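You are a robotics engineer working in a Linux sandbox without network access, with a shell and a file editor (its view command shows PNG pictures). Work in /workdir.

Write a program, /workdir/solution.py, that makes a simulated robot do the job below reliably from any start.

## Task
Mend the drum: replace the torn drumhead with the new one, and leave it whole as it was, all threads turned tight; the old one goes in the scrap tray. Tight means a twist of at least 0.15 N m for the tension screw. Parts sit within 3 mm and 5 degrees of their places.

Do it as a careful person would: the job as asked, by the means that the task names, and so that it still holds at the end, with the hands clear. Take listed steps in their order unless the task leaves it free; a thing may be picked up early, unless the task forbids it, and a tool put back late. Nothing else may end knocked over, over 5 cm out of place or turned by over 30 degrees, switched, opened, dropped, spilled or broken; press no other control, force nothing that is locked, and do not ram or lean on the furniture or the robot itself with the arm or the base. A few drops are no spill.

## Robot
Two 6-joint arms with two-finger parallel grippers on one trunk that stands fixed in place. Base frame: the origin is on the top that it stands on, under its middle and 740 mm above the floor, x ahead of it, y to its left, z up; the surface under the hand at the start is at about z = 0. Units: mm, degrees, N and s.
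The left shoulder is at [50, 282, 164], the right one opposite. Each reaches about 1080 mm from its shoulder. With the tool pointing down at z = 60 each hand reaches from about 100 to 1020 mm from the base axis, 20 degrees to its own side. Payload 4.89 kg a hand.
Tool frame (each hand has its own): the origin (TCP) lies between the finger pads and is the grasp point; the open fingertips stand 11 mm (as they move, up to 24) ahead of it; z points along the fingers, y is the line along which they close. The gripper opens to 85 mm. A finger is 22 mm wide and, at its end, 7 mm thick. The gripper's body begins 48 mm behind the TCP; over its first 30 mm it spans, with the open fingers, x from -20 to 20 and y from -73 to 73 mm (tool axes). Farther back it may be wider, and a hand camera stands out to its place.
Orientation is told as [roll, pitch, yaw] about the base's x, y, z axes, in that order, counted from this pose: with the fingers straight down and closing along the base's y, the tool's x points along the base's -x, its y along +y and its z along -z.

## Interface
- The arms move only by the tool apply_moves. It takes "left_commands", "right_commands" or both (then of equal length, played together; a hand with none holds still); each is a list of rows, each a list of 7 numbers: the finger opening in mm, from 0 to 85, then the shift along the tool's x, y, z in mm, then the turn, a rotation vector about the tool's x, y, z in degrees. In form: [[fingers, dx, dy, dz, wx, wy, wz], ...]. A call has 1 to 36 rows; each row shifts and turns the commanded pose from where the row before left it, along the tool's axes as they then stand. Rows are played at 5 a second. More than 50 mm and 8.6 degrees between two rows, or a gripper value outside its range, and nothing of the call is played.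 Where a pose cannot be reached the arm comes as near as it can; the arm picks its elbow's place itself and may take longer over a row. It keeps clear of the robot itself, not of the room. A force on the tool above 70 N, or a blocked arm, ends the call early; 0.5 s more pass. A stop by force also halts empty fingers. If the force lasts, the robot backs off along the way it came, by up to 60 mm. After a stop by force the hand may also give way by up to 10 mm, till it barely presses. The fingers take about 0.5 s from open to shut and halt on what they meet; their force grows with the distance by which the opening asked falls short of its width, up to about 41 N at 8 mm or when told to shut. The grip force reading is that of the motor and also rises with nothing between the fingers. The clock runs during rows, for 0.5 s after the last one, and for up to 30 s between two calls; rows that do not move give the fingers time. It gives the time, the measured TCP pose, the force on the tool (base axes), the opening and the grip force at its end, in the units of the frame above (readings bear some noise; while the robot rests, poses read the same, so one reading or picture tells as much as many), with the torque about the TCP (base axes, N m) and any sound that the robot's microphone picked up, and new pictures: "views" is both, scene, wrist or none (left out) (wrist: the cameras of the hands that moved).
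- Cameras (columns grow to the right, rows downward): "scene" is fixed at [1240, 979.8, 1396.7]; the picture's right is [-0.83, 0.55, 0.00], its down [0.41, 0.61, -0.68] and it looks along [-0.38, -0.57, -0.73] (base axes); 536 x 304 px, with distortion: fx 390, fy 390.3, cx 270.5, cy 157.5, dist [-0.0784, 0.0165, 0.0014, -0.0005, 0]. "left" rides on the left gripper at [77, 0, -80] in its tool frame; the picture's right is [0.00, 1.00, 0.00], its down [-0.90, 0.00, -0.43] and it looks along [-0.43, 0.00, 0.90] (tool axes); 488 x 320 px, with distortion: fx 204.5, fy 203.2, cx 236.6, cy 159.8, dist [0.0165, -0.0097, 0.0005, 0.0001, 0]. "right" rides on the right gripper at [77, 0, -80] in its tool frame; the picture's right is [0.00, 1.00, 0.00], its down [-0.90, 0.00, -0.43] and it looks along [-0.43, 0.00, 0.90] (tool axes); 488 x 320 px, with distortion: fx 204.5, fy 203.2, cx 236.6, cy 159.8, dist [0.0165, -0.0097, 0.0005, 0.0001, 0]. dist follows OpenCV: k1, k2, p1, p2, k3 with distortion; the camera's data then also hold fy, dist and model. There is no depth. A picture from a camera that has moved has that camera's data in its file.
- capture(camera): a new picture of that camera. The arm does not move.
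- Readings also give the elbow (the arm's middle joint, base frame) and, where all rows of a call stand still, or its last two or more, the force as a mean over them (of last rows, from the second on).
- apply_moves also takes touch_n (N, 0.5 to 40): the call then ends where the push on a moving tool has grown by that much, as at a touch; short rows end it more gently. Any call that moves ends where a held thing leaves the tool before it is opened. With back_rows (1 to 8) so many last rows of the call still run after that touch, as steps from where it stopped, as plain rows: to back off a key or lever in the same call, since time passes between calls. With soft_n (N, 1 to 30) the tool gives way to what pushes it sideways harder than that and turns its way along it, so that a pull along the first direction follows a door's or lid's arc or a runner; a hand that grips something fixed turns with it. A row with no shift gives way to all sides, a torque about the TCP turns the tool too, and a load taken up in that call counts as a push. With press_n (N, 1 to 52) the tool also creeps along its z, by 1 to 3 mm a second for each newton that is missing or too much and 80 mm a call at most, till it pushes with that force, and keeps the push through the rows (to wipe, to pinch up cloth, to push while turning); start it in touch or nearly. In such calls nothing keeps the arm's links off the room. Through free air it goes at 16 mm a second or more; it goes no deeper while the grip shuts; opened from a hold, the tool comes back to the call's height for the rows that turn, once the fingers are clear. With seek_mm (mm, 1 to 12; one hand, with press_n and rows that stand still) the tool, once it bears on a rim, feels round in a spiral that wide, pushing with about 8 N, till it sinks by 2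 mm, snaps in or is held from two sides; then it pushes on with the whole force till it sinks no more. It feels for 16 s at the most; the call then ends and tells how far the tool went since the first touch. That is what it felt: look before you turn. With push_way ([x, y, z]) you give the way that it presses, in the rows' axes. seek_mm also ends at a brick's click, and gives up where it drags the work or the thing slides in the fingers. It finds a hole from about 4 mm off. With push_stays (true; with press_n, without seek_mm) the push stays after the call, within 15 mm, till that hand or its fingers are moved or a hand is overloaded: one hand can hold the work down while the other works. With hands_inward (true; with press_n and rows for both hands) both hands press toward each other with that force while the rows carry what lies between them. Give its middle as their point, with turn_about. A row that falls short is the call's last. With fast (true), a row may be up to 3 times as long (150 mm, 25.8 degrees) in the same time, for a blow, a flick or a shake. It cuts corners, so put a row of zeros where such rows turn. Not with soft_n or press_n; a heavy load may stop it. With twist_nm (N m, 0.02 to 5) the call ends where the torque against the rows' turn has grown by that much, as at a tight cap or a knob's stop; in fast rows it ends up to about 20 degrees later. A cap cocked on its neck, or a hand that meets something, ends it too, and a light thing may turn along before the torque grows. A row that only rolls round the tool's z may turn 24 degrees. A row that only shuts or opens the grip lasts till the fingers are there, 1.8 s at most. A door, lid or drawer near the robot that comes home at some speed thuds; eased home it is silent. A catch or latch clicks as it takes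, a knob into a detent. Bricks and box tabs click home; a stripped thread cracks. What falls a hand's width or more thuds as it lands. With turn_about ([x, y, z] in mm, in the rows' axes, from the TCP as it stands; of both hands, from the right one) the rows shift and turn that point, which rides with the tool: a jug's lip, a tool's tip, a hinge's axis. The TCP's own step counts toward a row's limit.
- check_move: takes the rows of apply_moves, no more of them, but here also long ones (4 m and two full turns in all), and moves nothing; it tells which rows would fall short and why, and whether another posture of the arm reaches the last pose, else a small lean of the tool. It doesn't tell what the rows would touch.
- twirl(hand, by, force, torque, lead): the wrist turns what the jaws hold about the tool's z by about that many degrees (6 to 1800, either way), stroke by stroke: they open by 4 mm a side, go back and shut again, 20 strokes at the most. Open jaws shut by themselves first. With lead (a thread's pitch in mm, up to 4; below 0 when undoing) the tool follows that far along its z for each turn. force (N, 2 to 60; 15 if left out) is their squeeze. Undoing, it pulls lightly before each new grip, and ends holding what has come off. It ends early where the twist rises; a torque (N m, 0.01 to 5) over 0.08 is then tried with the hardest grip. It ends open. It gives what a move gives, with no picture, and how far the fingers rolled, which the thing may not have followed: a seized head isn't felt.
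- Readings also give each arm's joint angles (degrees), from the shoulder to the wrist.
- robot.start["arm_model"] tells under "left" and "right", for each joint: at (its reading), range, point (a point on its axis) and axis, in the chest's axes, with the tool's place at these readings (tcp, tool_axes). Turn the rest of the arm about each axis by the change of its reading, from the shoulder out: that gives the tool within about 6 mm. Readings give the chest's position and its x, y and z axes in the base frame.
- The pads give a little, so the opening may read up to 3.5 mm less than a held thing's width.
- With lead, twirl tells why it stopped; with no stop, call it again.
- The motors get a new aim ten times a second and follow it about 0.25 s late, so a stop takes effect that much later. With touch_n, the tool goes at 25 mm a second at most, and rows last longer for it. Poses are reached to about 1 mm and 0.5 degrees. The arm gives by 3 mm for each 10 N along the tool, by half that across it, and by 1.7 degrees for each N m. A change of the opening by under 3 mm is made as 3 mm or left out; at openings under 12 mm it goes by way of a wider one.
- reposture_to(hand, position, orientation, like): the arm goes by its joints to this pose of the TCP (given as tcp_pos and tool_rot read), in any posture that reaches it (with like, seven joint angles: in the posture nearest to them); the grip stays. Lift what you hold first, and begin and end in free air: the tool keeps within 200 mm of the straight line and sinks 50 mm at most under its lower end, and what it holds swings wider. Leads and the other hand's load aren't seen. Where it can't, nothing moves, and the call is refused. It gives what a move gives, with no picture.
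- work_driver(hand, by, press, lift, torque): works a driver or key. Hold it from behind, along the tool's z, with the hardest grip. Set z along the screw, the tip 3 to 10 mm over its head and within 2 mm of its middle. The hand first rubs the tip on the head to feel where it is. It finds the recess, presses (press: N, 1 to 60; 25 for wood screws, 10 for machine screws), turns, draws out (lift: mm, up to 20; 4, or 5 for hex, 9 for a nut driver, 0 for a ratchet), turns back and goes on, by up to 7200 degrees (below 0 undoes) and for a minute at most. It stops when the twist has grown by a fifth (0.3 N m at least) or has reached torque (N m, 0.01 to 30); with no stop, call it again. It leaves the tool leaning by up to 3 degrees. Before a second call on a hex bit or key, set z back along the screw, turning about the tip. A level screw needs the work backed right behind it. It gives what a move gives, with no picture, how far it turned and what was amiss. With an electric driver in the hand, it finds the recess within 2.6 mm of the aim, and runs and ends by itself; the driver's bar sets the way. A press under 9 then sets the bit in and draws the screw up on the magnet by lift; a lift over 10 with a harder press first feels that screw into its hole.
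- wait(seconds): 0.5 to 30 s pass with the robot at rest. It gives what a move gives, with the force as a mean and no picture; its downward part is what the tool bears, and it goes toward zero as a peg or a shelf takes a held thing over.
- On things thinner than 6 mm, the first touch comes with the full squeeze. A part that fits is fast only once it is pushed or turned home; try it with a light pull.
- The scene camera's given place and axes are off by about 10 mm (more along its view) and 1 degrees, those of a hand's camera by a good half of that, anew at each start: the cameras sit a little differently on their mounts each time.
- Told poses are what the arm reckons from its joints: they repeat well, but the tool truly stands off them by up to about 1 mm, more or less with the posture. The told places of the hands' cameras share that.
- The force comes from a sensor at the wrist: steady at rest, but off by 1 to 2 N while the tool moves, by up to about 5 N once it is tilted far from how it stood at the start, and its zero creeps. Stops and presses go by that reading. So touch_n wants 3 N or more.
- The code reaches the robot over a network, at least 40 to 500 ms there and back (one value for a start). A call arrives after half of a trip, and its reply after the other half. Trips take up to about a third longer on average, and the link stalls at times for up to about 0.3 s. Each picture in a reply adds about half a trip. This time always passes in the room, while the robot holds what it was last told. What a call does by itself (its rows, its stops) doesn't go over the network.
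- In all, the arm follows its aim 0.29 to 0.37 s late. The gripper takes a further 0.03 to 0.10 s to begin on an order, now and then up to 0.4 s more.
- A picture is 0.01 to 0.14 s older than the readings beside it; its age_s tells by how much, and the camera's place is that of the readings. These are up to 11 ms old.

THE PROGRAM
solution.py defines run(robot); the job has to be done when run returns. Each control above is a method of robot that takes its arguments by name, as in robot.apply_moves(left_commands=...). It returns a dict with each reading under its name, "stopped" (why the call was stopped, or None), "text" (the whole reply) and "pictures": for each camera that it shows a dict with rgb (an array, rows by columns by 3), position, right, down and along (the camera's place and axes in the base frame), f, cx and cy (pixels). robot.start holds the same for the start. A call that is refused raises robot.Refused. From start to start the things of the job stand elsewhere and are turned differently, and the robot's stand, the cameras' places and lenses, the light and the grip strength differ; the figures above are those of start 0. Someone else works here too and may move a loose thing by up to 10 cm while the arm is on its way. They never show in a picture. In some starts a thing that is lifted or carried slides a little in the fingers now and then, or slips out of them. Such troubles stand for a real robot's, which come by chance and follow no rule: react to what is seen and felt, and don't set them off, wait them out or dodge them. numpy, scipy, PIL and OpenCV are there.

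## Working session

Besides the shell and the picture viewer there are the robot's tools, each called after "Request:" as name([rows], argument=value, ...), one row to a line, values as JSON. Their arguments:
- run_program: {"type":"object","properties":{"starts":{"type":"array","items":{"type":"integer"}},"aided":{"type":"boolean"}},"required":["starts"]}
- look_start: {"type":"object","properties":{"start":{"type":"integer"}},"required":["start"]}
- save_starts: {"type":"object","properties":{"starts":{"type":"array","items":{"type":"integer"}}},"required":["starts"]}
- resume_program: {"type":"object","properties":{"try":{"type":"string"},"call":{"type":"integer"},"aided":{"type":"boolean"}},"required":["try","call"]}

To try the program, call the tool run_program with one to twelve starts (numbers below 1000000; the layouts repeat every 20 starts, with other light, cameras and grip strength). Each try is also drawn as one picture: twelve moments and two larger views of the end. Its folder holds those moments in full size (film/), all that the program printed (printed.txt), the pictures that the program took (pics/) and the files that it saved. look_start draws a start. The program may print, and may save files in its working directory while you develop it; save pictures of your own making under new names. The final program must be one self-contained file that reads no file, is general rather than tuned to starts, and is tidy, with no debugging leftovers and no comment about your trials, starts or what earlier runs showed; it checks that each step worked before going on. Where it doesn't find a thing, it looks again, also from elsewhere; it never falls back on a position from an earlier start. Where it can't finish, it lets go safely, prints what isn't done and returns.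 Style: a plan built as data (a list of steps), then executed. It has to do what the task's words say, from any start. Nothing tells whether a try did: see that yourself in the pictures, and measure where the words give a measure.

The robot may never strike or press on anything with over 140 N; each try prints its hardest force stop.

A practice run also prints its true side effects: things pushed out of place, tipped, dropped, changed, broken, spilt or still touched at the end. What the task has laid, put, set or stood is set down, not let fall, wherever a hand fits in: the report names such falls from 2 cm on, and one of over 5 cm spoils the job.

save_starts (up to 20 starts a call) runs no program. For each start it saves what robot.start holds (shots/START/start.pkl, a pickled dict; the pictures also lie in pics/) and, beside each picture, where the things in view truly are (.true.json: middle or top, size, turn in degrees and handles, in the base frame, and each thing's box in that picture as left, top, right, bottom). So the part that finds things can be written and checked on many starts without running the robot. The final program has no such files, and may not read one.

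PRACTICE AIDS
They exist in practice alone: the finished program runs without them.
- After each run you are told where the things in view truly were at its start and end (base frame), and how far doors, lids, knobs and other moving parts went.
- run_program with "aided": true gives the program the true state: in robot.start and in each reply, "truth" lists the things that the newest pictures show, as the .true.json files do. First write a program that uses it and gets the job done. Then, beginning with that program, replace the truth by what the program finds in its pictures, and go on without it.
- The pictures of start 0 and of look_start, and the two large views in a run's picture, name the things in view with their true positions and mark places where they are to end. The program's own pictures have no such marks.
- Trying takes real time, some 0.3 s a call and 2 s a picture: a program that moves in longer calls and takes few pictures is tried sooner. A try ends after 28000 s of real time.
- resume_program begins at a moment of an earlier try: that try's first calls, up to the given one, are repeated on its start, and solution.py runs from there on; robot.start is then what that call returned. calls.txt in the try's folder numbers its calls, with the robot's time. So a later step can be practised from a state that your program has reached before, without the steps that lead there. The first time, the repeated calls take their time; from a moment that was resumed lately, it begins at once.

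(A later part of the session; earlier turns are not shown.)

```bash
cd /workdir && sed -n 1,520p src/f_job.py
```

```text
# ---------------------------------------------------------------- the job

SCREW_GRIP, SCREW_OPENING, SCREW_HANG = 141.5, 38.0, 9.0
HOOP_GRIP, HOOP_OPENING = 12.2, 25.0
STROKE, PITCH = 320.0, 1.0
TIGHT = 0.25
GENTLY = 1.5
HEAD_IN_HAND = np.array([0.0, 0.0, SCREW_HANG + 7])
LYING_SLOPE, STOOD_UP_LEAN = 11.0, 36.0

# A way to take a lying screw: how far from the middle of its head, how far short of its axis, and how wide it
# is there; the hand's yaw from the screw's direction, its roll about the screw, and its slant.
Pick = collections.namedtuple("Pick", "along short width turn roll slant")
STANDING_UP, PLAIN_PICK, TOPPLING = (Pick(0, 0, 25, 180, 0, slant) for slant in (45, 0, -25))
PICK_KINDS = (
    ((0, 0, 25), (0,), (0, 20, -20)), ((0, 0, 28), (25, -25), (0,)),
    ((0, 10, 17), (90,), (0,)), ((0, 10, 25), (60, 120), (0,)),
    ((20, 0, 11), (0,), (0, 18, -18)), ((37, 0, 5), (0,), (0, 10, -10)), ((50, 0, 5), (0,), (0,)),
)
PICKS = {
    LYING_SCREW: [Pick(*where, turn + flip, roll, slant) for where, turns, rolls in PICK_KINDS
                  for turn, flip, roll, slant in itertools.product(turns, (180, 0), rolls, (0, 20, 40, -20))],
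    UPENDED_SCREW: [Pick(0, 0, 25, turn, 0, slant) for slant in (45, 0) for turn in range(0, 360, 30)],
    STANDING_SCREW: [Pick(0, 0, 25, turn, 0, 0) for turn in range(0, 360, 30)],
}

# A way to hold the hoop: where on it, the hand's yaw from there, and its slant.
Hold = collections.namedtuple("Hold", "angle turn slant")
PLAIN_HOLDS = [Hold(angle, turn, 0) for angle in (45, 135, 225, 315) for turn in (90, -90)]
ALL_HOLDS = [Hold(angle + more, turn, slant) for angle, turn, _ in PLAIN_HOLDS
             for more in (0, -20, 20) for slant in (0, -22, 22, -45, 45)]


def hanging_tip(lean):
    """Where the tip of a screw is, in the tool's axes, that hangs in the fingers at an angle."""
    return HEAD_IN_HAND + turned([0, lean, 0]) @ [0, 0, SCREW_LENGTH - 7]


def lean_of(tip):
    lean = np.degrees(np.arctan2(tip[0], tip[2] - HEAD_IN_HAND[2]))
    return lean if abs(lean) > 4 else 0.0


def tip_pose(tip, point, yaw):
    """The pose in which the held screw stands upright with its tip at a point."""
    return holding_pose(tip, point, yaw, -lean_of(tip))


def picking_pose(arm, head, way, pick):
    """The pose in which a hand takes a screw that lies with its head at a point and its tip in a direction."""
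    point, yaw = head + pick.along * (heading(way) - np.tan(np.radians(LYING_SLOPE)) * UP), way + pick.turn
    rot = turned(pick.roll * heading(way)) @ axes(pose(point, yaw)) @ turned([0, pick.slant, 0])
    return arm.fit(pose_from(point - rot @ (HEAD_IN_HAND + pick.short * UP), rot, yaw))


class Job(Bench):
    """The steps of the job and how far it has come.

    Each part is at a named place, in a "hand", or "astray": out of the hand and not yet seen again.
    """

    def __init__(self, robot):
        super().__init__(robot)
        self.screws = dict.fromkeys(range(4), "drum")
        self.tops = dict.fromkeys(range(4), SCREW_TOP)
        self.hole_of = {}
        self.hoop, self.old_head, self.new_head = "drum", "drum", "stand"
        self.holder, self.hold, self.tip, self.patch = None, None, None, None
        self.drum_stood, self.hoop_offset = None, np.zeros(3)
        self.failed_picks = []

    # ------------------------------------------------------------ seeing the things as they are now

    def shape(self, name):
        if name == "drum":
            if self.hoop == "drum":
                shape = HOOP_RINGS.put([0, 0, 0], HOOP_ON_DRUM)
                for k, lug in enumerate(LUGS):
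                    shape += SCREW.put(lug, self.tops[k]) if self.screws[k] == "drum" else EAR.put(lug, HOOP_ON_DRUM)
            elif "drum" in (self.old_head, self.new_head):
                shape = HEAD.put([0, 0, 0], RIM_ON_DRUM) + LUG_TOPS
            else:
                shape = SHELL + LUG_TOPS
            return (shape + DOT.put([0, 0, 0], RIM_ON_DRUM) if self.new_head == "drum" else shape).repeating(90)
        if name == "stand":
            free = self.free_holes()
            return PLATE + several(TUBE, HOLES[free], TUBE_TOP) + several(SCREW, np.delete(HOLES, free, 0), PARKED_TOP)
        return {"new head": (HEAD + DOT).put([0, 0, 0], RIM_ON_STAND), "tray": TRAY, "hoop": HOOP}[name]

    def scene(self):
        """The edges of all that is known to stand on the table."""
        shapes = [self.shape(name).put(self.places[name]) for name in ("drum", "stand", "tray")]
        shapes.append((self.shape("new head") if self.new_head == "stand" else POST).put(self.places["new head"]))
        shapes.append(wall(75, 0, 100).put(self.places["drum"]))
        if self.old_head == "tray":
            shapes.append(HEAD.put(self.places["old head"], RIM_IN_TRAY))
        if self.hoop == "table":
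            shapes.append(HOOP.put(self.places["hoop"]))
        return sum(shapes, Shape())

    def measure(self, arm, name, yaw=None):
        return self.find(arm, name, self.shape(name), yaw)

    def notice_shifts(self, views):
        """Correct the places of things that pictures clearly show elsewhere."""
        for name in ("drum", "stand", "tray") + ("new head",) * (self.new_head == "stand"):
            shape, place = self.shape(name), self.places[name]
            fit = max((search(view, shape, place, 60) for view in views), key=merit)
            if merit(match(views, shape, fit[2])) > max(AGREES[name], merit(match(views, shape, place)) + 0.2):
                self.places[name] = fit[2]

    def locate(self, name, shapes, usual):
        """Find a large round thing that may lie at any height and askew, or else level at its usual (place, lift).

        Gives which of some shapes it has, and how that lies: (place, lift, tilt).
        """
        leaflet, lookalikes = [ROUND_LEAFLET.put(self.places["leaflet"]).points], Shape()
        for offset in [np.zeros(3)] * 2 + [190 * heading(angle) for angle in range(0, 360, 60)]:
            near = np.clip(at(self.places[name] + offset, 40), (260, -480, 0), (640, 480, 40))
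            views = self.look_around(near, 370)
            self.notice_shifts(views)
            scene = self.scene()
            views = [view.behind(scene) for view in views]
            place, lift, tilt = refine(views, shapes[0], *usual)
            if len(lookalikes.points) or merit(match(views, shapes[0], place, lift)) < 0.48:
                blind = [view.without(scene + lookalikes, leaflet) for view in views]
                agreement, (place, lift, tilt) = best_lie(blind, BAND, lying_guesses(blind, LARGE_RINGS, near))
                if agreement < 0.4:
                    continue
            views = [view.behind(scene) for view in self.look_around(at(place, lift), 230)]
            starts = itertools.product([place], lift + np.array([0, -7, -14, 7]), (tilt, LEVEL))
            agreement, shape, lie = max((which_lies(views, shapes, start) for start in starts), key=BY_SCORE)
            if agreement > AGREES[name] - 0.05:
                self.places[name] = lie[0]
                return shape, lie
            lookalikes += Shape(BAND.points, BAND.tangents).put(*lie)
        raise Trouble(f"the {name} was not found")

    def survey(self):
        """Find everything from above, and learn how the hands' cameras sit on their mounts."""
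        names = ("drum", "new head", "stand", "tray")
        views = {arm: [] for arm in self.arms}
        fits = {name: (0.0, 0.0, None) for name in names}
        for count, (x, y) in enumerate(((370, 240), (540, 220), (480, 340), (640, 160))):
            viewpoints = {arm: pose([x, -arm.side * y, 420], 0) for arm in self.arms}
            self.together(viewpoints, grips=dict.fromkeys(self.arms, 85))
            for arm in self.arms:
                view = self.view(arm)
                views[arm].append(view)
                for name in names:
                    fit = search(view, self.shape(name), at(viewpoints[arm], 0), 260)
                    fits[name] = max(fits[name], fit, key=merit)
            if count and all(merit(fits[name]) > AGREES[name] for name in names):
                break
        else:
            raise Trouble("not found: " + ", ".join(name for name in names if merit(fits[name]) <= AGREES[name]))
        self.places.update({name: fit[2] for name, fit in fits.items()})
        self.places["leaflet"] = np.mean([find_leaflet(views[arm][:1]) for arm in self.arms], axis=0)
        for arm in (self.right, self.left):
            self.tune_camera(arm, views[arm])
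        self.places["leaflet"] = find_leaflet([views[arm][0] for arm in self.arms])
        for name in names:
            found = [search(view, self.shape(name), self.places[name], 60) for arm in self.arms for view in views[arm]]
            self.places[name] = max(found, key=merit)[2]

    def tune_camera(self, arm, views):
        top = at(self.places["drum"], SCREW_TOP)
        for turn, height in ((-135, 290), (-45, 230), (45, 290), (135, 230)):
            views.append(self.look(arm, top, height, arm.mid_yaw(top) + turn))
        marks, starts = [], {}
        for name, parts in MARKS.items():
            for v, view in enumerate(views):
                fit = search(view, self.shape(name), self.places[name], 25)
                if merit(fit) > AGREES[name] - 0.1:
                    starts.update({(v, len(marks) + m): spot(fit[2], part[2]) for m, part in enumerate(parts)})
            marks += [part[:2] for part in parts]
        mount = self.mounts[arm]
        if calibrate(views, marks, starts) > 0.3 or np.abs(mount / [30, 30, 30, 3, 3, 3]).max() > 1:
            mount[:] = 0
            raise Trouble(f"the pictures of the {arm.name} camera do not agree")

    # ------------------------------------------------------------ moving the drum

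    def room_at_screws(self, drum):
        return min(max(self.upright_room(arm, spot(drum, lug), SCREW_GRIP) for arm in self.arms) for lug in LUGS)

    def draw_drum_near(self):
        """Where a screw is out of easy reach, slide the drum to the nearest free place from which it is not."""
        drum = self.places["drum"]
        if self.room_at_screws(drum) > 12:
            return
        needed = {name: min(gap - 1, 135) for name, gap in gaps_on_table(drum, self.places).items() if name != "drum"}
        for distance, angle in itertools.product(np.arange(20, 200, 10), np.arange(0, 360, 15)):
            goal = drum + distance * heading(angle)
            gaps = gaps_on_table(goal, self.places)
            if all(gaps[name] > gap for name, gap in needed.items()) and self.room_at_screws(goal) > 22:
                self.drum_stood = drum if self.drum_stood is None else self.drum_stood
                return self.slide_drum(goal)
        raise Trouble("there is no place from which all screws can be reached")

    def slide_drum_back(self):
        if self.drum_stood is not None:
            self.slide_drum(self.drum_stood)

    def slide_drum(self, goal):
        arm, hold, _ = self.choose_hoop_hold((self.places["drum"], HOOP_ON_DRUM), (goal, HOOP_ON_DRUM))
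        self.measure(arm, "drum")
        self.grip_hoop(arm, hold, self.places["drum"], HOOP_ON_DRUM)
        end = self.hoop_pose(arm, hold, goal, HOOP_ON_DRUM)
        arm.go(np.r_[end[:5], arm.aim[5] + wrap(end[5] - arm.aim[5])], step=8)
        arm.fingers(HOOP_OPENING)
        self.places["drum"] = goal
        self.measure(arm, "drum")
        if apart(self.places["drum"], goal) > 12:
            raise Trouble("the drum did not follow the hand")

    # ------------------------------------------------------------ handling a screw

    def lug(self, k):
        return spot(self.places["drum"], LUGS[k])

    def hole(self, j):
        return spot(self.places["stand"], HOLES[j])

    def free_holes(self):
        taken = [self.hole_of[k] for k, where in self.screws.items() if where == "stand"]
        return [j for j in range(4) if j not in taken]

    def choose_hand_and_hole(self, k):
        """The hand and the stand's hole for a screw, such that the screws still in the drum are served too."""
        waiting = [k] + [n for n, where in self.screws.items() if where == "drum" and n != k]
        at_lug = {(arm, n): self.upright_room(arm, self.lug(n), SCREW_GRIP) for arm in self.arms for n in range(4)}
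        at_hole = {(arm, j): self.upright_room(arm, self.hole(j), PARKED_TOP) for arm in self.arms for j in range(4)}

        def room(arm, n, j):
            return min(at_lug[arm, n], at_hole[arm, j], 30.0 if arm is self.left else 29.0)

        def rooms(holes):
            return sorted(max(room(arm, n, j) for arm in self.arms) for n, j in zip(waiting, holes))

        hole = max(itertools.permutations(self.free_holes(), len(waiting)), key=rooms)[0]
        return max(self.arms, key=lambda arm: room(arm, k, hole)), hole

    def hole_pose(self, arm, j, z, tip):
        """A screw's tip at a height over a hole: fingers closing along the row, the camera away from the drum."""
        towards_drum = bearing(self.places["drum"] - self.places["stand"])
        yaw = towards_drum + wrap(self.places["stand"][2] + 90 - towards_drum, 180)
        choices = [arm.fit(tip_pose(tip, at(self.hole(j), z), yaw + turn)) for turn in (0, 180)]
        return max(choices, key=lambda p: min(self.room(arm, p), 5.0))

    def measure_stand(self, arm, j):
        return self.measure(arm, "stand", self.hole_pose(arm, j, TUBE_TOP, hanging_tip(0))[5])

    def grip_screw(self, arm):
        arm.grasp("screw", 21.5, 27.0)

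    def over_screw(self, arm, k, way):
        """Bring the open fingers round a screw on the drum, ready to undo it (way 1) or do it up (way -1)."""
        view = self.measure(arm, "drum")
        point = screw_head(view, self.lug(k), self.tops[k], 8 if self.tops[k] >= LOOSE_TOP else 3)
        point = self.lug(k) if point is None else point
        start = pose(at(point, SCREW_GRIP), arm.mid_yaw(point) - way * STROKE / 2)
        self.approach(arm, start, SCREW_OPENING)
        return start

    def turn(self, arm, k, by, step=23.5, **options):
        """Turn a gripped screw, following its thread. False if it was stopped."""
        begin = arm.aim
        end = begin + [0, 0, by / 360 * PITCH, 0, 0, by]
        whole = self.play({arm: between(begin, end, 45.0, step)}, **options)
        self.tops[k] += (arm.aim[5] - begin[5]) / 360 * PITCH
        return whole

    def regrip(self, arm, start):
        """Let go of the screw and roll back for another stroke. Gives the force on the free hand."""
        arm.fingers(SCREW_OPENING)
        arm.go(np.r_[start[:5], arm.aim[5]])
        arm.roll(start[5])
        arm.settle(start, 1.2)
        unloaded = arm.force
        self.grip_screw(arm)
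        return unloaded

    def holds_fast(self, arm, unloaded):
        """Pull at the gripped screw until it follows or resists. If the thread holds it, go back down."""
        aim, height = arm.aim, arm.pose[2]
        for pull in np.arange(3.0, 9.0, 1.2):
            self.play({arm: [raised(aim, aim[2] + pull)] * 4})
            if (unloaded - arm.force)[2] > 2.2:
                arm.go(aim)
                return True
            if arm.pose[2] > height + 2.5:
                break
        return False

    def touch_down(self, arm, point, z):
        """Bring the held screw's tip over a point and lower it towards z. Gives how far short it stops."""
        above = tip_pose(self.tip, at(point, point_of(arm.aim, self.tip)[2]), arm.aim[5])
        arm.settle(above, 0.5)
        arm.go(tip_pose(self.tip, at(point, z - 3), above[5]), step=GENTLY, touch_n=3.5)
        return point_of(arm.pose, self.tip)[2] - z

    def feel_in(self, arm, hole, z, slack):
        """Lower the held screw through a hole until its tip is about at z. Gives how far off the hole was found."""
        for offset in ROUND_ABOUT:
            if self.touch_down(arm, hole + offset, z) < slack:
                return offset
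            arm.shift([0, 0, 4])
        self.tip = None
        raise Trouble("the screw does not find its hole")

    def find_tip(self, arm, expected=0.0):
        """Where the held screw's tip is in the tool's axes, if two pictures against the drumhead agree on it."""
        def fit(lean):
            guess = point_of(now, hanging_tip(lean))
            shape = TIP.put([0, 0, now[5]], 0, lean * heading(now[5] + 90)[:2])
            agreement, seen = pinpoint(view, shape, guess, guess[2])
            return agreement - 0.006 * abs(lean - expected), (at(seen, guess[2]) - now[:3]) @ axes(now)

        self.stow(self.other(arm))
        tips, middle = [], arm.mid_yaw(self.places["drum"])
        off = np.clip(arm.aim[5] - middle, -130, 130)
        for yaw in middle + off - np.copysign(np.arange(0, 120, 25), off):
            aside = (20 + 1.2 * expected) * heading(yaw)
            self.travel(arm, arm.fit(pose(at(self.places["drum"], TRAVEL_HEIGHT) + aside, yaw)))
            view, now = self.view(arm), arm.pose
            tip = max((fit(expected + more) for more in (0, -8, 8, -16, 16)), key=BY_SCORE)[1]
            agreement, tip = fit(lean_of(tip))
            if agreement > 0.5:
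                alike = [other for other in tips if np.linalg.norm(tip - other) < 1.3]
                if alike:
                    return np.mean([tip, *alike], axis=0)
                tips.append(tip)
        return None

    # ------------------------------------------------------------ taking screws out

    def take_out_screw(self, k):
        """Bring a screw to the stand from wherever it is."""
        moves = {"drum": self.unscrew, "hand": self.park_screw, "astray": self.look_for_screw}
        for _ in range(8):
            if self.screws[k] == "stand":
                return
            moves[self.screws[k]](k)
        raise Trouble("the screw does not stay in the stand")

    def unscrew(self, k):
        arm, self.hole_of[k] = self.choose_hand_and_hole(k)
        start = self.over_screw(arm, k, 1)
        unloaded = arm.force
        self.grip_screw(arm)
        for stroke in range(16):
            if self.tops[k] > LOOSE_TOP - 0.5 and not self.holds_fast(arm, unloaded):
                break
            if stroke:
                unloaded = self.regrip(arm, start)
            self.turn(arm, k, STROKE)
        else:
            raise Trouble("the screw does not come out")
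        self.holder, self.screws[k], self.tip = arm, "hand", hanging_tip(0)
        if not arm.shift([0, 0, 45], touch_n=GUARD):
            raise Trouble("the screw catches in the hoop")

    def park_screw(self, k):
        """Stand the held screw in its hole. One that hangs in an unknown way is laid down to be taken afresh."""
        arm, j = self.holder, self.hole_of[k]
        if self.tip is None:
            self.tip = self.find_tip(arm)
        if self.tip is None:
            return self.lay_screw_down(k, PLAIN_PICK)
        self.measure_stand(arm, j)
        self.approach(arm, self.hole_pose(arm, j, TUBE_TOP + 14, self.tip))
        self.feel_in(arm, self.hole(j), PARKED_TOP - SCREW_LENGTH, 26)
        arm.fingers(SCREW_OPENING)
        self.screws[k] = "astray"

    def look_for_screw(self, k):
        """See whether a screw stands in the stand or in the drum; else find where it lies and pick it up."""
        arm, left_at = self.holder, at(self.holder.aim, 0)
        view = self.measure_stand(arm, self.hole_of[k])
        for j in self.free_holes():
            if screw_in_hole(view, self.hole(j), PARKED_TOP, TUBE, TUBE_TOP):
                self.screws[k], self.hole_of[k] = "stand", j
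                return
        self.measure(arm, "drum")
        view = self.look(self.nearest_hand(self.lug(k)), at(self.lug(k), LOOSE_TOP), TRAVEL_HEIGHT)
        if screw_in_hole(view, self.lug(k), LOOSE_TOP, EAR, HOOP_ON_DRUM):
            self.screws[k], self.tops[k] = "drum", LOOSE_TOP
        else:
            self.pick_up_screw(k, *self.find_fallen_screw(left_at))

    # ------------------------------------------------------------ a screw that has fallen over

    def screw_tops(self):
        """The tops of the screws that are known to be in the drum or in the stand."""
        tops = [at(self.lug(k), self.tops[k]) for k, where in self.screws.items() if where == "drum"]
        return tops + [at(self.hole(j), PARKED_TOP) for j in range(4) if j not in self.free_holes()]

    def stray_brass(self, views):
        """The points at which pictures show brass that is neither a known screw nor a drawing on the leaflet."""
        floors = [(self.places["drum"], 80, RIM_ON_DRUM + SKIN),
                  (self.places["new head"], 44 if self.new_head == "drum" else 80, RIM_ON_STAND + SKIN)]
        if self.old_head == "tray":
            floors.append((self.places["old head"], 80, RIM_IN_TRAY + SKIN))
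        known = [ROUND_SCREW.points + top for top in self.screw_tops()]
        known += [ROUND_TUBE.points + self.hole(j) for j in range(4)]
        return brass_spots(views, floors, known + [ROUND_LEAFLET.put(self.places["leaflet"]).points])

    def find_fallen_screw(self, near):
        """The middle of a fallen screw's head, the direction of its tip, and its posture."""
        middle = at(self.places["drum"] + self.places["stand"], 0) / 2
        around = [middle + [x, y, 0] for y in (0, 220, -220, 400, -400) for x in (-80, 90)]
        around += [spot(self.places["leaflet"], [x, y, 0]) for y in (290, -290) for x in (60, -20)]
        views, inspected, best = [], [], (0.0,)
        for count, point in enumerate([near, near, *around]):
            with contextlib.suppress(NoView):
                views.append(self.look(self.nearest_hand(point), point, 380, 180 * count + 90 * (count // 2)))
            spots = self.stray_brass(views)[:8] if len(views) > 1 else []
            for brass in sorted(spots, key=lambda brass: apart(brass, self.places["tray"]) < 50):
                if all(apart(brass, other) > 20 for other in inspected):
                    inspected.append(brass)
                    with contextlib.suppress(NoView):
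                        best = max(best, self.inspect_screw(brass), key=BY_SCORE)
                    if best[0] > AGREES["fallen screw"] + 0.06:
                        return best[1:]
        if best[0] < AGREES["fallen screw"]:
            raise Trouble("the fallen screw was not found")
        return best[1:]

    def inspect_screw(self, near):
        """Look from three open sides at what may be a fallen screw. Gives the agreement, and how it lies."""
        arm, height, scene = self.nearest_hand(near), max(TRAVEL_HEIGHT, near[2] + 150), self.scene()
        neighbour = min((self.places[name] for name in ("drum", "new head")), key=lambda place: apart(place, near))
        views = [self.look(arm, near, height, bearing(neighbour - near) + turn).behind(scene) for turn in (-80, 0, 80)]
        spots = [brass for brass in self.stray_brass(views) if apart(brass, near) < 30]
        fits = [fallen_screw(views, posture, brass) for posture in PICKS for brass in spots[:2]]
        known = self.screw_tops() + [self.hole(j) for j in range(4)]
        fits = [fit for fit in fits if all(apart(fit[1], point) > 6 for point in known)]
        return max(fits, key=BY_SCORE, default=(0.0,))

    def top_edges(self, above):
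        """Points along the edges of all that stands on the table and is higher than that."""
        points = self.scene().points
        return points[points[:, 2] > above]

    def picking_room(self, arm, head, way, pick, edges):
        p = picking_pose(arm, head, way, pick)
        body = limbs(arm, p, pick.width + 12)
        if body is None or self.room(arm, self.aloft(arm, p)) < 2 or room_by_leaflet(body, self.places) < 2:
            return -100.0
        return room_for_hand(p, pick.width + 12, edges[np.linalg.norm(edges - head, axis=1) < 220])

    def parkers(self, k):
        """The hands that can stand a screw in its hole after taking it lying."""
        tip = hanging_tip(STOOD_UP_LEAN)
        rooms = {arm: self.room(arm, self.hole_pose(arm, self.hole_of[k], TUBE_TOP, tip)) for arm in self.arms}
        return [arm for arm in self.arms if rooms[arm] >= min(5.0, max(rooms.values()))]

    def choose_pick(self, k, head, way, posture):
        """The hand and the pick for a fallen screw: one that can stand it up, or else the plainest that has room."""
        def worth(choice):
            arm, pick = choice
            effort = np.abs([pick.along, pick.short, wrap(pick.turn, 90), pick.roll, pick.slant]) @ [4, 10, 6, 10, 2]
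            effort = effort if posture is LYING_SCREW else -4 * pick.slant
            failures = sum(apart(head, point) < 30 and pick[:4] == old[:4] for point, old in self.failed_picks)
            failures += sum(apart(head, point) < 30 and pick[:3] == old[:3] for point, old in self.failed_picks)
            return min(self.picking_room(arm, head, way, pick, edges), 6.0) - effort / 100 - 2 * failures

        edges = self.top_edges(head[2] - 5)
        best = max(((arm, STANDING_UP) for arm in self.parkers(k)), key=worth)
        if posture is not LYING_SCREW or worth(best) < 1:
            best = max(itertools.product(self.arms, PICKS[posture]), key=worth)
        if worth(best) < -25:
            raise Trouble("no hand has room at the fallen screw")
        return best

    def pick_up_screw(self, k, head, way, posture):
        """Take a fallen screw. Unless the hand can then stand it up, it is laid down where there is more room."""
        if gaps_on_table(head, self.places)["tray"] < 80:
            self.measure(self.nearest_hand(head), "tray")
        arm, pick = self.choose_pick(k, head, way, posture)
        p = picking_pose(arm, head, way, pick)
        self.holder = arm
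        self.failed_picks.append((head, pick))
        self.stow(self.other(arm))
        self.approach(arm, raised(p, p[2] + 14), pick.width + 12)
        if not arm.go(p if posture is STANDING_SCREW else raised(p, p[2] - 5), step=GENTLY, touch_n=4):
            arm.shift([0, 0, 1.5])
        arm.grasp("screw", pick.width / 4, 30.0)
        self.screws[k], self.tip = "hand", None
        if not arm.shift([0, 0, 40], step=5, touch_n=GUARD):
            arm.shift(22 * heading(bearing(head - self.places["drum"])) - 2 * UP, step=3)
            if not arm.shift([0, 0, 40], step=5, touch_n=GUARD):
                raise Trouble("the screw is caught where it lies")
        self.failed_picks.pop()
        if posture is UPENDED_SCREW:
            pick = TOPPLING if pick.slant else pick
        elif posture is STANDING_SCREW:
            self.tip = self.find_tip(arm)
        elif pick == STANDING_UP:
            self.tip = self.find_tip(arm, STOOD_UP_LEAN)
        if self.tip is None:
            self.lay_screw_down(k, pick)

    def lay_screw_down(self, k, pick):
        """Lower the held screw onto the bare table, turned so that it can be stood up from there."""
        def room(point, way):
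            now = self.picking_room(arm, point, way, pick, edges)
            if now < 5:
                return now - 100
            return min(now, max(min(self.picking_room(parker, point, way + turn, STANDING_UP, edges)
                                    for turn in (-15, 15)) for parker in parkers))

        arm, parkers, edges = self.holder, self.parkers(k), self.top_edges(0)
        points = [np.array([x, y, 12.5]) for x in np.arange(300, 630, 25) for y in np.arange(-480, 500, 25)]
        gaps = np.array([min(*gaps_on_table(point, self.places).values(), 80) for point in points])
        costs = np.array([apart(point, self.places["stand"]) for point in points]) - 10 * gaps
        best = (-100.0,)
```

```bash
cd /workdir && sed -n 520,1010p src/f_job.py
```

```text
        best = (-100.0,)
        for index, way in itertools.product(np.argsort(costs)[:40], range(0, 360, 30)):
            best = max(best, (room(points[index], way), index, way))
            if best[0] > 12:
                break
        if best[0] < -95:
            raise Trouble("there is no free place for the screw")
        p = picking_pose(arm, points[best[1]], best[2], pick)
        self.approach(arm, raised(p, p[2] + SCREW_LENGTH))
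        arm.go(raised(p, p[2] - 8), step=GENTLY, touch_n=4)
        arm.fingers(arm.opening + 14)
        self.screws[k] = "astray"

    # ------------------------------------------------------------ putting screws in

    def put_in_screw(self, k):
        """Take a screw from the stand and start it in its lug. After a setback it first goes back to the stand."""
        def room(arm):
            at_lug = self.upright_room(arm, self.lug(k), SCREW_GRIP)
            return min(at_lug, self.upright_room(arm, self.hole(j), PARKED_TOP), 30.0)

        self.take_out_screw(k)
        j = self.hole_of[k]
        arm = max(self.arms, key=room)
        self.measure_stand(arm, j)
        self.holder, self.screws[k], self.tip = arm, "astray", None
        self.approach(arm, self.hole_pose(arm, j, PARKED_TOP - SCREW_LENGTH, hanging_tip(0)), SCREW_OPENING)
        self.grip_screw(arm)
        self.screws[k] = "hand"
        arm.shift([0, 0, 45], step=10)
        self.start_screw(arm, k)

    def find_shell(self, arm):
        """The place of the shell under the hoop: by its screws, or else by how the hoop was laid on it."""
        view = self.measure(arm, "drum")
        shell = self.places["drum"] + self.hoop_offset
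        heads = [SCREW.put(LUGS[k], self.tops[k]) for k, where in self.screws.items() if where == "drum"]
        return refine([view], sum(heads, Shape(period=90)), shell)[0] if len(heads) > 1 else shell

    def start_screw(self, arm, k):
        """Bring the held screw through its ear into its lug, and turn it in by one turn."""
        self.tip = self.find_tip(arm)
        if self.tip is None or lean_of(self.tip):
            raise Trouble("the screw hangs askew in the fingers")
        lug = spot(self.find_shell(arm), LUGS[k])
        yaw = arm.mid_yaw(lug) + STROKE / 2
        self.approach(arm, tip_pose(self.tip, at(self.lug(k), EAR_TOP + 14), yaw))
        unloaded = arm.rest()
        lug += self.feel_in(arm, self.lug(k), LUG_TOP + 14, 4) / 2
        through_ear = arm.aim
        if not any(self.try_thread(arm, lug + offset, yaw, unloaded) for offset in ROUND_ABOUT[:7]):
            arm.go(raised(arm.aim, through_ear[2]), through_ear, step=3)
            self.tip = None
            raise Trouble("the screw does not find its thread")
        self.screws[k], self.tops[k] = "drum", LOOSE_TOP
        unloaded = self.regrip(arm, pose(at(point_of(arm.pose, self.tip), SCREW_GRIP), yaw))
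        self.turn(arm, k, -STROKE, twist_nm=0.1)
        if not self.holds_fast(arm, unloaded):
            self.screws[k], self.tip = "hand", None
            raise Trouble("the screw has not taken the thread")
        arm.fingers(SCREW_OPENING)

    def try_thread(self, arm, point, yaw, unloaded):
        """Set the held screw down at a point, let the lug's mouth centre it, and turn it. True if it has caught."""
        clear = at(point_of(arm.aim, self.tip), LUG_TOP + 5)
        arm.go(tip_pose(self.tip, clear, arm.aim[5]), tip_pose(self.tip, clear, yaw))
        short = self.touch_down(arm, point, LOOSE_TOP - SCREW_LENGTH - 2)
        if short < -2:
            return False
        if short > 3:
            self.play({arm: [arm.aim] * 6}, press_n=4, soft_n=1)
            arm.trust_readings(1.0)
        arm.go(tip_pose(self.tip, point_of(arm.aim, self.tip), yaw - 60), press_n=4)
        arm.trust_readings(1.0)
        return self.holds_fast(arm, unloaded)

    def run_screw_down(self, k, step=23.5, twist=0.1):
        """Turn a screw in until it bears on the hoop. Gives the hand, and the pose at which its strokes begin."""
        arm = max(self.arms, key=lambda arm: min(self.upright_room(arm, self.lug(k), SCREW_GRIP), 30.0))
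        start = self.over_screw(arm, k, -1)
        self.grip_screw(arm)
        for _ in range(10):
            if not self.turn(arm, k, -STROKE, step, twist_nm=twist):
                arm.fingers(SCREW_OPENING)
                return arm, start
            self.regrip(arm, start)
        raise Trouble("the screw turns without going down")

    def tighten_screw(self, k):
        arm, start = self.run_screw_down(k, 12.0, 0.08)
        arm.roll(start[5])
        arm.rest()
        unloaded = arm.twist
        self.grip_screw(arm)
        for _ in range(40):
            self.turn(arm, k, -2.5 if arm.twist - unloaded > 0.06 else -4.0)
            if arm.twist - unloaded > TIGHT:
                return arm.fingers(SCREW_OPENING)
        raise Trouble("the screw does not get tight")

    # ------------------------------------------------------------ the hoop

    def hoop_pose(self, arm, hold, place, z, tilt=LEVEL):
        """The pose in which the fingers straddle the hoop's wall between two ears."""
        out, frame = place[2] + hold.angle, turned([*tilt, 0])
        tips = at(place, z) + frame @ (HOOP_WALL * heading(out) + HOOP_GRIP * UP)
        rot = frame @ axes(pose(tips, out + hold.turn)) @ turned([0, hold.slant, 0])
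        return arm.fit(pose_from(tips - FINGERTIP * rot[:, 2], rot, out + hold.turn))

    def hoop_room(self, arm, hold, *stations):
        """The room that a hand has for carrying the hoop from one station (place, height, tilt) to another."""
        poses, load = [self.hoop_pose(arm, hold, *station) for station in stations], hoop_load(hold)
        room = min(self.room(arm, q) for q in np.linspace(poses[0], self.aloft(arm, poses[0], load), 4))
        if room < 0:
            return room
        start = self.drawn_clear(arm, poses[0], load)
        passed = [start] + [q for p in poses[1:] for q in np.linspace(p, self.aloft(arm, p, load), 4)]
        straight_up = min(self.room(arm, q, load) for q in np.linspace(poses[0], raised(poses[0], start[2]), 4))
        room = min(room, max(straight_up, 6.5), *(self.room(arm, q, load) for q in passed))
        return room if room < 0 or len(poses) == 1 or self.way(arm, start, poses[-1], load) else 0.0

    def choose_hoop_hold(self, *stations, holds=None):
        """The hand and the hold with most room for carrying the hoop, and that room."""
        holds = holds or itertools.product(self.arms, PLAIN_HOLDS)
        choices = [(arm, hold, min(self.hoop_room(arm, hold, *stations), 25.0)) for arm, hold in holds]
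        return max(choices, key=BY_ROOM)

    def holds_on_fallen_hoop(self, station):
        """The hands and holds that best take the hoop as it lies: clear of other things, and not leaning much."""
        def worth(choice):
            arm, hold = choice
            p = self.hoop_pose(arm, hold, *station)
            room = min(room_for_hand(p, HOOP_OPENING, edges[np.linalg.norm(edges - p[:3], axis=1) < 200]), 8.0)
            room = min(room, self.hoop_room(arm, hold, station)) if room > -5 else room
            return room - (np.hypot(*p[3:5]) + 0.5 * abs(hold.slant) + abs(wrap(hold.angle - 45, 90))) / 40

        edges = self.top_edges(0)
        ranked = [(worth(choice), choice) for choice in itertools.product(self.arms, ALL_HOLDS)]
        ranked.sort(key=BY_SCORE, reverse=True)
        if ranked[0][0] < -5:
            raise Trouble("no hand has room at the fallen hoop")
        return [choice for value, choice in ranked[:10] if value > ranked[0][0] - 1]

    def grip_hoop(self, arm, hold, *station):
        self.stow(self.other(arm))
        p = self.hoop_pose(arm, hold, *station)
        self.approach(arm, p - np.r_[25 * axes(p)[:, 2], 0, 0, 0], HOOP_OPENING)
        if not arm.go(p, touch_n=GUARD) and np.linalg.norm(arm.pose[:3] - p[:3]) > 4:
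            raise Trouble("the fingers met something at the hoop")
        arm.settle(arm.aim)
        arm.grasp("hoop", 1.5, 8.0)

    def clearing_shift(self, station):
        """How the hoop must be drawn aside so that it catches under no lug and no head's rim when it is lifted."""
        points, shift = LOOSE_HOOP.put(*station).points, np.zeros(3)
        eaves = [("drum", 108, RIM_ON_DRUM)] + [("new head", 93, RIM_ON_STAND)] * (self.new_head == "stand")
        for name, radius, height in eaves:
            below = points[points[:, 2] < height + 3, :2] - self.places[name][:2]
            overlap = radius - np.linalg.norm(below, axis=1).min(initial=radius)
            shift += overlap * heading(bearing(station[0] - self.places[name]))
        return shift

    def lift_hoop(self, arm, hold, *station):
        self.grip_hoop(arm, hold, *station)
        arm.load = hoop_load(hold)
        self.holder, self.hold, self.hoop = arm, hold, "hand"
        aside = arm.aim + np.r_[self.clearing_shift(station) + 5 * UP, 0, 0, 0]
        arm.go(aside, raised(aside, aside[2] + 25), step=5)
        arm.go(self.aloft(arm, arm.aim, arm.load), self.drawn_clear(arm, arm.aim, arm.load))

    def lower_hoop(self, arm, z):
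        """Lower the held hoop until it rests. Gives how much higher than z that is."""
        rest = self.hoop_pose(arm, self.hold, self.patch, z)[2]
        if arm.go(raised(arm.aim, min(arm.aim[2], rest + 24)), touch_n=GUARD):
            arm.go(raised(arm.aim, rest - 5), step=GENTLY, touch_n=GUARD)
        return arm.pose[2] - rest

    def free_patch(self, station, holds=None):
        """A patch of the table for the hoop that looks bare, with a hand and a hold that bring it there."""
        source, at_source = station[0], self.choose_hoop_hold(station, holds=holds)[2]
        points = [np.array([x, y, 0.0]) for x in np.arange(200, 640, 15) for y in np.arange(-600, 600, 15)]
        gaps = np.array([min(*gaps_on_table(point, self.places).values(), 130) for point in points])
        cramped = [max(0, *(290 - apart(point, arm.base) for arm in self.arms)) for point in points]
        costs = 0.2 * np.array(cramped) + 0.01 * np.array([apart(point, source) for point in points]) - gaps
        tried, seen = [], []
        for index in np.argsort(costs):
            point = points[index]
            if gaps[index] < 100 or any(apart(point, other) < 25 for other in tried):
                continue
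            tried.append(point)
            best = (None, None, -np.inf)
            for turn in (0, -45, 45, -90, 90) + (-135, 135, 180) * bool(holds):
                place = at(point, source[2] + turn)
                best = max(best, (*self.choose_hoop_hold(station, (place, 0.0), holds=holds), place), key=BY_ROOM)
                if best[2] > min(15, at_source - 1):
                    break
            arm, hold, room, place = best
            if room > min(6, at_source - 1):
                seen.append((clutter(self.look(arm, point, 260), point, 100), place, arm, hold))
            if len(seen) > 2 or seen and seen[-1][0] < 0.004:
                break
        if not seen:
            raise Trouble("there is no free place for the hoop")
        return min(seen, key=BY_SCORE)[1:]

    def lay_hoop_aside(self):
        """Bring the hoop to a free patch of the table from wherever it is."""
        moves = {"drum": self.take_hoop_off, "hand": self.set_hoop_down, "astray": self.look_for_hoop}
        for _ in range(6):
            if self.hoop == "table":
                return
            moves[self.hoop]()
        raise Trouble("the hoop does not stay on the table")

    def take_hoop_off(self):
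        self.patch, arm, hold = self.free_patch((self.places["drum"], HOOP_ON_DRUM))
        self.measure(arm, "drum")
        self.lift_hoop(arm, hold, self.places["drum"], HOOP_ON_DRUM)

    def set_hoop_down(self):
        arm = self.holder
        self.travel(arm, self.hoop_pose(arm, self.hold, self.patch, 0.0))
        self.lower_hoop(arm, 0.0)
        arm.fingers(HOOP_OPENING)
        self.hoop, self.places["hoop"] = "astray", self.patch
        self.measure(arm, "hoop")
        self.hoop = "table"

    def look_for_hoop(self):
        """Find the fallen hoop, and pick it up unless it lies flat and clear of everything."""
        shape, station = self.locate("hoop", (LOOSE_HOOP, UPTURNED_HOOP), (self.places["drum"], HOOP_ON_DRUM))
        if shape is UPTURNED_HOOP:
            raise Trouble("the hoop lies upside down")
        clear = min(gaps_on_table(station[0], self.places).values()) > 100
        if clear and station[1] < 5 and np.hypot(*station[2]) < 4 and self.way_back()[2] > 6:
            self.hoop = "table"
        else:
            self.patch, arm, hold = self.free_patch(station, self.holds_on_fallen_hoop(station))
            self.lift_hoop(arm, hold, *station)

    def way_back(self):
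        """The hand, the hold and the room for bringing the hoop back to the drum, and its place as held.

        The hoop goes back as it was, or turned by whole ears where there is no room for that.
        """
        best = (None, None, -np.inf)
        for turn in (0, 90, -90, 180):
            place = self.places["hoop"] + [0, 0, turn]
            way = self.choose_hoop_hold((place, 0.0), (self.places["drum"], HOOP_ON_DRUM))
            best = max(best, (*way, place), key=BY_ROOM)
            if best[2] > 7:
                break
        return best

    def check_hold(self, arm):
        """See from the ear under the camera how the hoop has turned in the fingers."""
        for aside in (0, 15, 15):
            if aside:
                arm.shift(aside * heading(bearing(self.places["drum"] - arm.aim[:3])))
            view, now = self.view(arm), arm.pose
            out = now[5] - self.hold.turn
            place = at(now[:3] - HOOP_WALL * heading(out), out - self.hold.angle)
            ear = min((spot(place, lug) for lug in LUGS), key=lambda point: apart(point, view.camera()[0]))
            agreement, seen = pinpoint(view, EAR, ear, now[2] - FINGERTIP - HOOP_GRIP - 1)
            if agreement > 0.5 and abs(apart(seen, place) - apart(ear, place)) < 4:
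                turn = wrap(bearing(seen - place) - bearing(ear - place))
                self.hold = self.hold._replace(angle=self.hold.angle - turn)
                return
        raise Trouble("the hoop hangs askew in the fingers")

    def put_hoop_back(self):
        self.lay_hoop_aside()
        arm, hold, _, self.places["hoop"] = self.way_back()
        view = self.measure(arm, "drum")
        head = self.places["drum"]
        shell = refine([view], (LUG_TOPS + wall(85, RIM_ON_DRUM, HOOP_ON_DRUM + 9)).repeating(90), head)[0]
        goal = at(shell + 0.3 * (head - shell), shell[2])
        self.hoop, self.patch = "astray", self.places["hoop"]
        self.measure(arm, "hoop")
        if apart(self.places["hoop"], self.patch) > 15:
            raise Trouble("the hoop has been moved")
        self.patch = self.places["hoop"]
        self.lift_hoop(arm, hold, self.patch, 0.0)
        self.travel(arm, self.hoop_pose(arm, hold, goal, HOOP_ON_DRUM))
        self.check_hold(arm)
        above = self.hoop_pose(arm, self.hold, goal, HOOP_ON_DRUM + 24)
        self.approach(arm, above)
        for offset in ROUND_ABOUT[:7]:
            arm.go(above + np.r_[offset, 0, 0, 0])
            if -4 < self.lower_hoop(arm, HOOP_ON_DRUM) < 6:
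                break
            arm.go(raised(arm.aim, above[2]))
        else:
            raise Trouble("the hoop does not go down over the head")
        arm.fingers(HOOP_OPENING)
        self.hoop, self.places["hoop"] = "astray", goal
        self.find(arm, "hoop", HOOP.put([0, 0, 0], HOOP_ON_DRUM) + DOT.put([0, 0, 0], RIM_ON_DRUM))
        if max(apart(spot(self.places["hoop"], lug), spot(shell, lug)) for lug in LUGS) > 3:
            raise Trouble("the hoop's ears are not over the lugs")
        self.hoop, self.places["drum"], self.hoop_offset = "drum", self.places["hoop"], shell - self.places["hoop"]

    # ------------------------------------------------------------ the drumheads

    def forces(self):
        self.play({arm: [arm.aim] * 3 for arm in self.arms})
        return np.array([arm.force for arm in self.arms])

    def squeeze(self, unloaded, line):
        left, right = (self.forces() - unloaded) @ heading(line)
        return (left - right) / 2

    def carry(self, start, end, turn=0.0, step=25.0, **options):
        """Move both hands as one, so that the point between them goes from start to end."""
        count = int(np.ceil(max((np.linalg.norm(end - start) + np.radians(abs(turn)) * 110) / step, abs(turn) / 5, 1)))
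        paths = {arm: [] for arm in self.arms}
        for share, arm in itertools.product(np.linspace(0, 1, count + 1)[1:], self.arms):
            rot = turned([0, 0, share * turn])
            point = start + share * (end - start) + rot @ (arm.aim[:3] - start)
            paths[arm].append(pose_from(point, rot @ axes(arm.aim), arm.aim[5] + share * turn))
        return self.play(paths, **options)

    def spread(self, line, by):
        self.together({arm: arm.aim + np.r_[-arm.side * by * heading(line), 0, 0, 0] for arm in self.arms}, step=2.0)

    def lift_head(self, point, line, slants):
        """Take a drumhead's rim between the two hands and lift it."""
        poses = {arm: arm.fit(clasp_pose(arm, point, point[2], line, slants[arm], 8.0)) for arm in self.arms}
        self.stow(self.left)
        for arm in (self.right, self.left):
            self.travel(arm, poses[arm], CLASP_OPENING)
        if not self.together(poses, touch_n=GUARD):
            raise Trouble("a hand met something beside the drumhead")
        for arm in self.arms:
            arm.settle(poses[arm])
        unloaded = self.forces()
        self.spread(line, -9.5)
        for _ in range(8):
            if self.squeeze(unloaded, line) > 7:
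                break
            self.spread(line, -1.0)
        else:
            raise Trouble("the drumhead is not between the hands")
        self.carry(point, at(point, CARRY_HEIGHT), step=8)
        if self.squeeze(unloaded, line) < 3:
            raise Trouble("the drumhead has left the hands")

    def release_head(self, line):
        self.spread(line, 8.0)
        self.together({arm: self.aloft(arm, arm.aim) for arm in self.arms}, step=20)
        for arm in self.arms:
            arm.trust_readings(1.0)

    def scrap_old_head(self):
        self.measure(self.left, "tray")
        tray = self.places["tray"]
        if self.old_head == "drum":
            self.measure(self.right, "drum")
            source = at(self.places["drum"], RIM_ON_DRUM)
        else:
            source = at(*self.locate("old head", [HEAD], (tray, RIM_IN_TRAY))[1][:2])
        if apart(source, tray) > 20 or source[2] > TRAY_TOP:
            target = at(tray, RIM_IN_TRAY + 2)
            slants = list(itertools.product((0, 10, -10), (0, 10, -10), (0, -180)))
            first, last, slants = plan_clasp(self.arms, self.places, source, target, slants, tray[2] + 45)
            self.old_head, self.places["old head"] = "astray", at(source, 0)
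            self.lift_head(source, first, slants)
            self.places["old head"] = at(tray, 0)
            self.carry(at(source, CARRY_HEIGHT), at(target, CARRY_HEIGHT), last - first)
            self.carry(at(target, CARRY_HEIGHT), target, touch_n=GUARD)
            self.release_head(last)
        self.find(self.left, "old head", HEAD.put([0, 0, 0], RIM_IN_TRAY))
        if apart(self.places["old head"], tray) > 20:
            raise Trouble("the old head does not lie in the tray")
        self.old_head = "tray"

    def seat_new_head(self):
        if self.new_head == "stand":
            self.measure(self.right, "drum")
            self.measure(self.right, "new head")
            source = at(self.places["new head"], RIM_ON_STAND)
        else:
            source = at(*self.locate("loose head", [HEAD + DOT], (self.places["drum"], RIM_ON_DRUM))[1][:2])
        shell = self.places["drum"]
        target, above = at(shell, RIM_ON_DRUM), at(shell, RIM_ON_DRUM + 24)
        slants = list(itertools.product((0, 10, -10, 20, -20), (0, 10, -10), (-180,)))
        first, last, slants = plan_clasp(self.arms, self.places, source, target, slants)
        self.new_head, self.places["loose head"] = "astray", at(source, 0)
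        self.lift_head(source, first, slants)
        self.places["loose head"] = at(shell, 0)
        self.carry(at(source, CARRY_HEIGHT), at(target, CARRY_HEIGHT), last - first)
        self.carry(at(target, CARRY_HEIGHT), above)
        for _ in range(3):
            agreement, _, seen = search(self.view(self.right), DOT, at(target, 0), 10, above[2])
            if agreement < 0.6 or apart(seen, target) < 0.7:
                break
            self.carry(at(seen, above[2]), above)
        self.carry(above, at(target, RIM_ON_DRUM - 1), step=2)
        self.release_head(last)
        self.find(self.right, "loose head", (HEAD + DOT).put([0, 0, 0], RIM_ON_DRUM))
        if apart(self.places["loose head"], shell) > 3:
            raise Trouble("the new head is not centred on the shell")
        self.new_head = "drum"

    # ------------------------------------------------------------ setbacks and the end

    def clear_hands(self):
        for arm in self.arms:
            self.stow(arm)

    def recover(self):
        """After a setback, bring the hands up. They let go of all but a free part that comes along."""
        for arm in self.arms:
            arm.trust_readings(1.0)
            clear = raised(arm.aim, max(arm.aim[2], TRAVEL_HEIGHT - 30))
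            carries = arm.holds and "hand" in (self.hoop, *self.screws.values())
            if not (carries and arm.go(clear, step=3, touch_n=4)):
                if arm.grip == 0:
                    arm.fingers(arm.opening + 14)
                arm.go(clear, step=20)
        if self.holder and not self.holder.holds:
            self.screws = {k: "astray" if where == "hand" else where for k, where in self.screws.items()}
            if self.hoop == "hand":
                middle = point_of(self.holder.aim, hoop_load(self.hold).mean(axis=0))
                self.hoop, self.places["hoop"] = "astray", at(middle, self.patch[2])

    def give_up(self):
        """Set down whatever is still held, and bring the hands up."""
        self.recover()
        for arm in self.arms:
            if arm.holds:
                arm.go(raised(arm.aim, FINGERTIP + 2), step=3, touch_n=4)
                arm.fingers(arm.opening + 14)
        self.recover()


def hoop_load(hold):
    """Points round the held hoop, in the tool's axes."""
    points = np.array([0.0, np.sign(hold.turn) * HOOP_WALL, HOOP_GRIP - 10]) + 90 * heading(np.arange(0, 360, 20))
    return points @ turned([0, hold.slant, 0]) + FINGERTIP * UP


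def clutter(view, point, radius):
    """The share of a round patch of the table in which a picture shows edges."""
    offsets = np.arange(-radius - 12, radius + 13, 3.0)
    flat, covered = view.from_above(point[0] + offsets, point[1] + offsets, 0)
    inside = covered & (np.hypot(*np.meshgrid(offsets, offsets)) < radius)
    grey = np.log(flat.mean(2) + 8)
    detail = np.abs(ndimage.gaussian_filter(grey, 1) - ndimage.gaussian_filter(grey, 3))
    return (detail[inside] > 0.07).mean() if inside.mean() > 0.3 else 1.0


CROSSWISE = (0, 2, 1, 3)
PLAN = [
    ("find the things", Job.survey),
    ("bring the drum within reach", Job.draw_drum_near),
    *((f"take out screw {k + 1}", Job.take_out_screw, k) for k in CROSSWISE),
    ("lay the hoop aside", Job.lay_hoop_aside),
    ("put the torn head in the scrap tray", Job.scrap_old_head),
    ("seat the new head", Job.seat_new_head),
    ("put the hoop back", Job.put_hoop_back),
    *((f"put in screw {k + 1}", Job.put_in_screw, k) for k in CROSSWISE),
    *((f"run screw {k + 1} down", Job.run_screw_down, k) for k in CROSSWISE),
    *((f"tighten screw {k + 1}", Job.tighten_screw, k) for k in CROSSWISE),
    ("slide the drum back", Job.slide_drum_back),
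    ("clear the hands", Job.clear_hands),
]
ATTEMPTS = 5


def attempt(job, name, action, *arguments):
    """Do one step, trying again after a setback. False if it could not be done."""
    for count in range(ATTEMPTS):
        try:
            if count:
                job.recover()
            action(job, *arguments)
            return True
        except (Trouble, job.robot.Refused) as trouble:
            print(f"{name}: {trouble}")
    return False


def run(robot):
    job = Job(robot)
    for index, step in enumerate(PLAN):
        if not attempt(job, *step):
            attempt(job, "let go", Job.give_up)
            print("Not done:", "; ".join(name for name, *_ in PLAN[index:]))
            return
    print("The drum is mended.")
```

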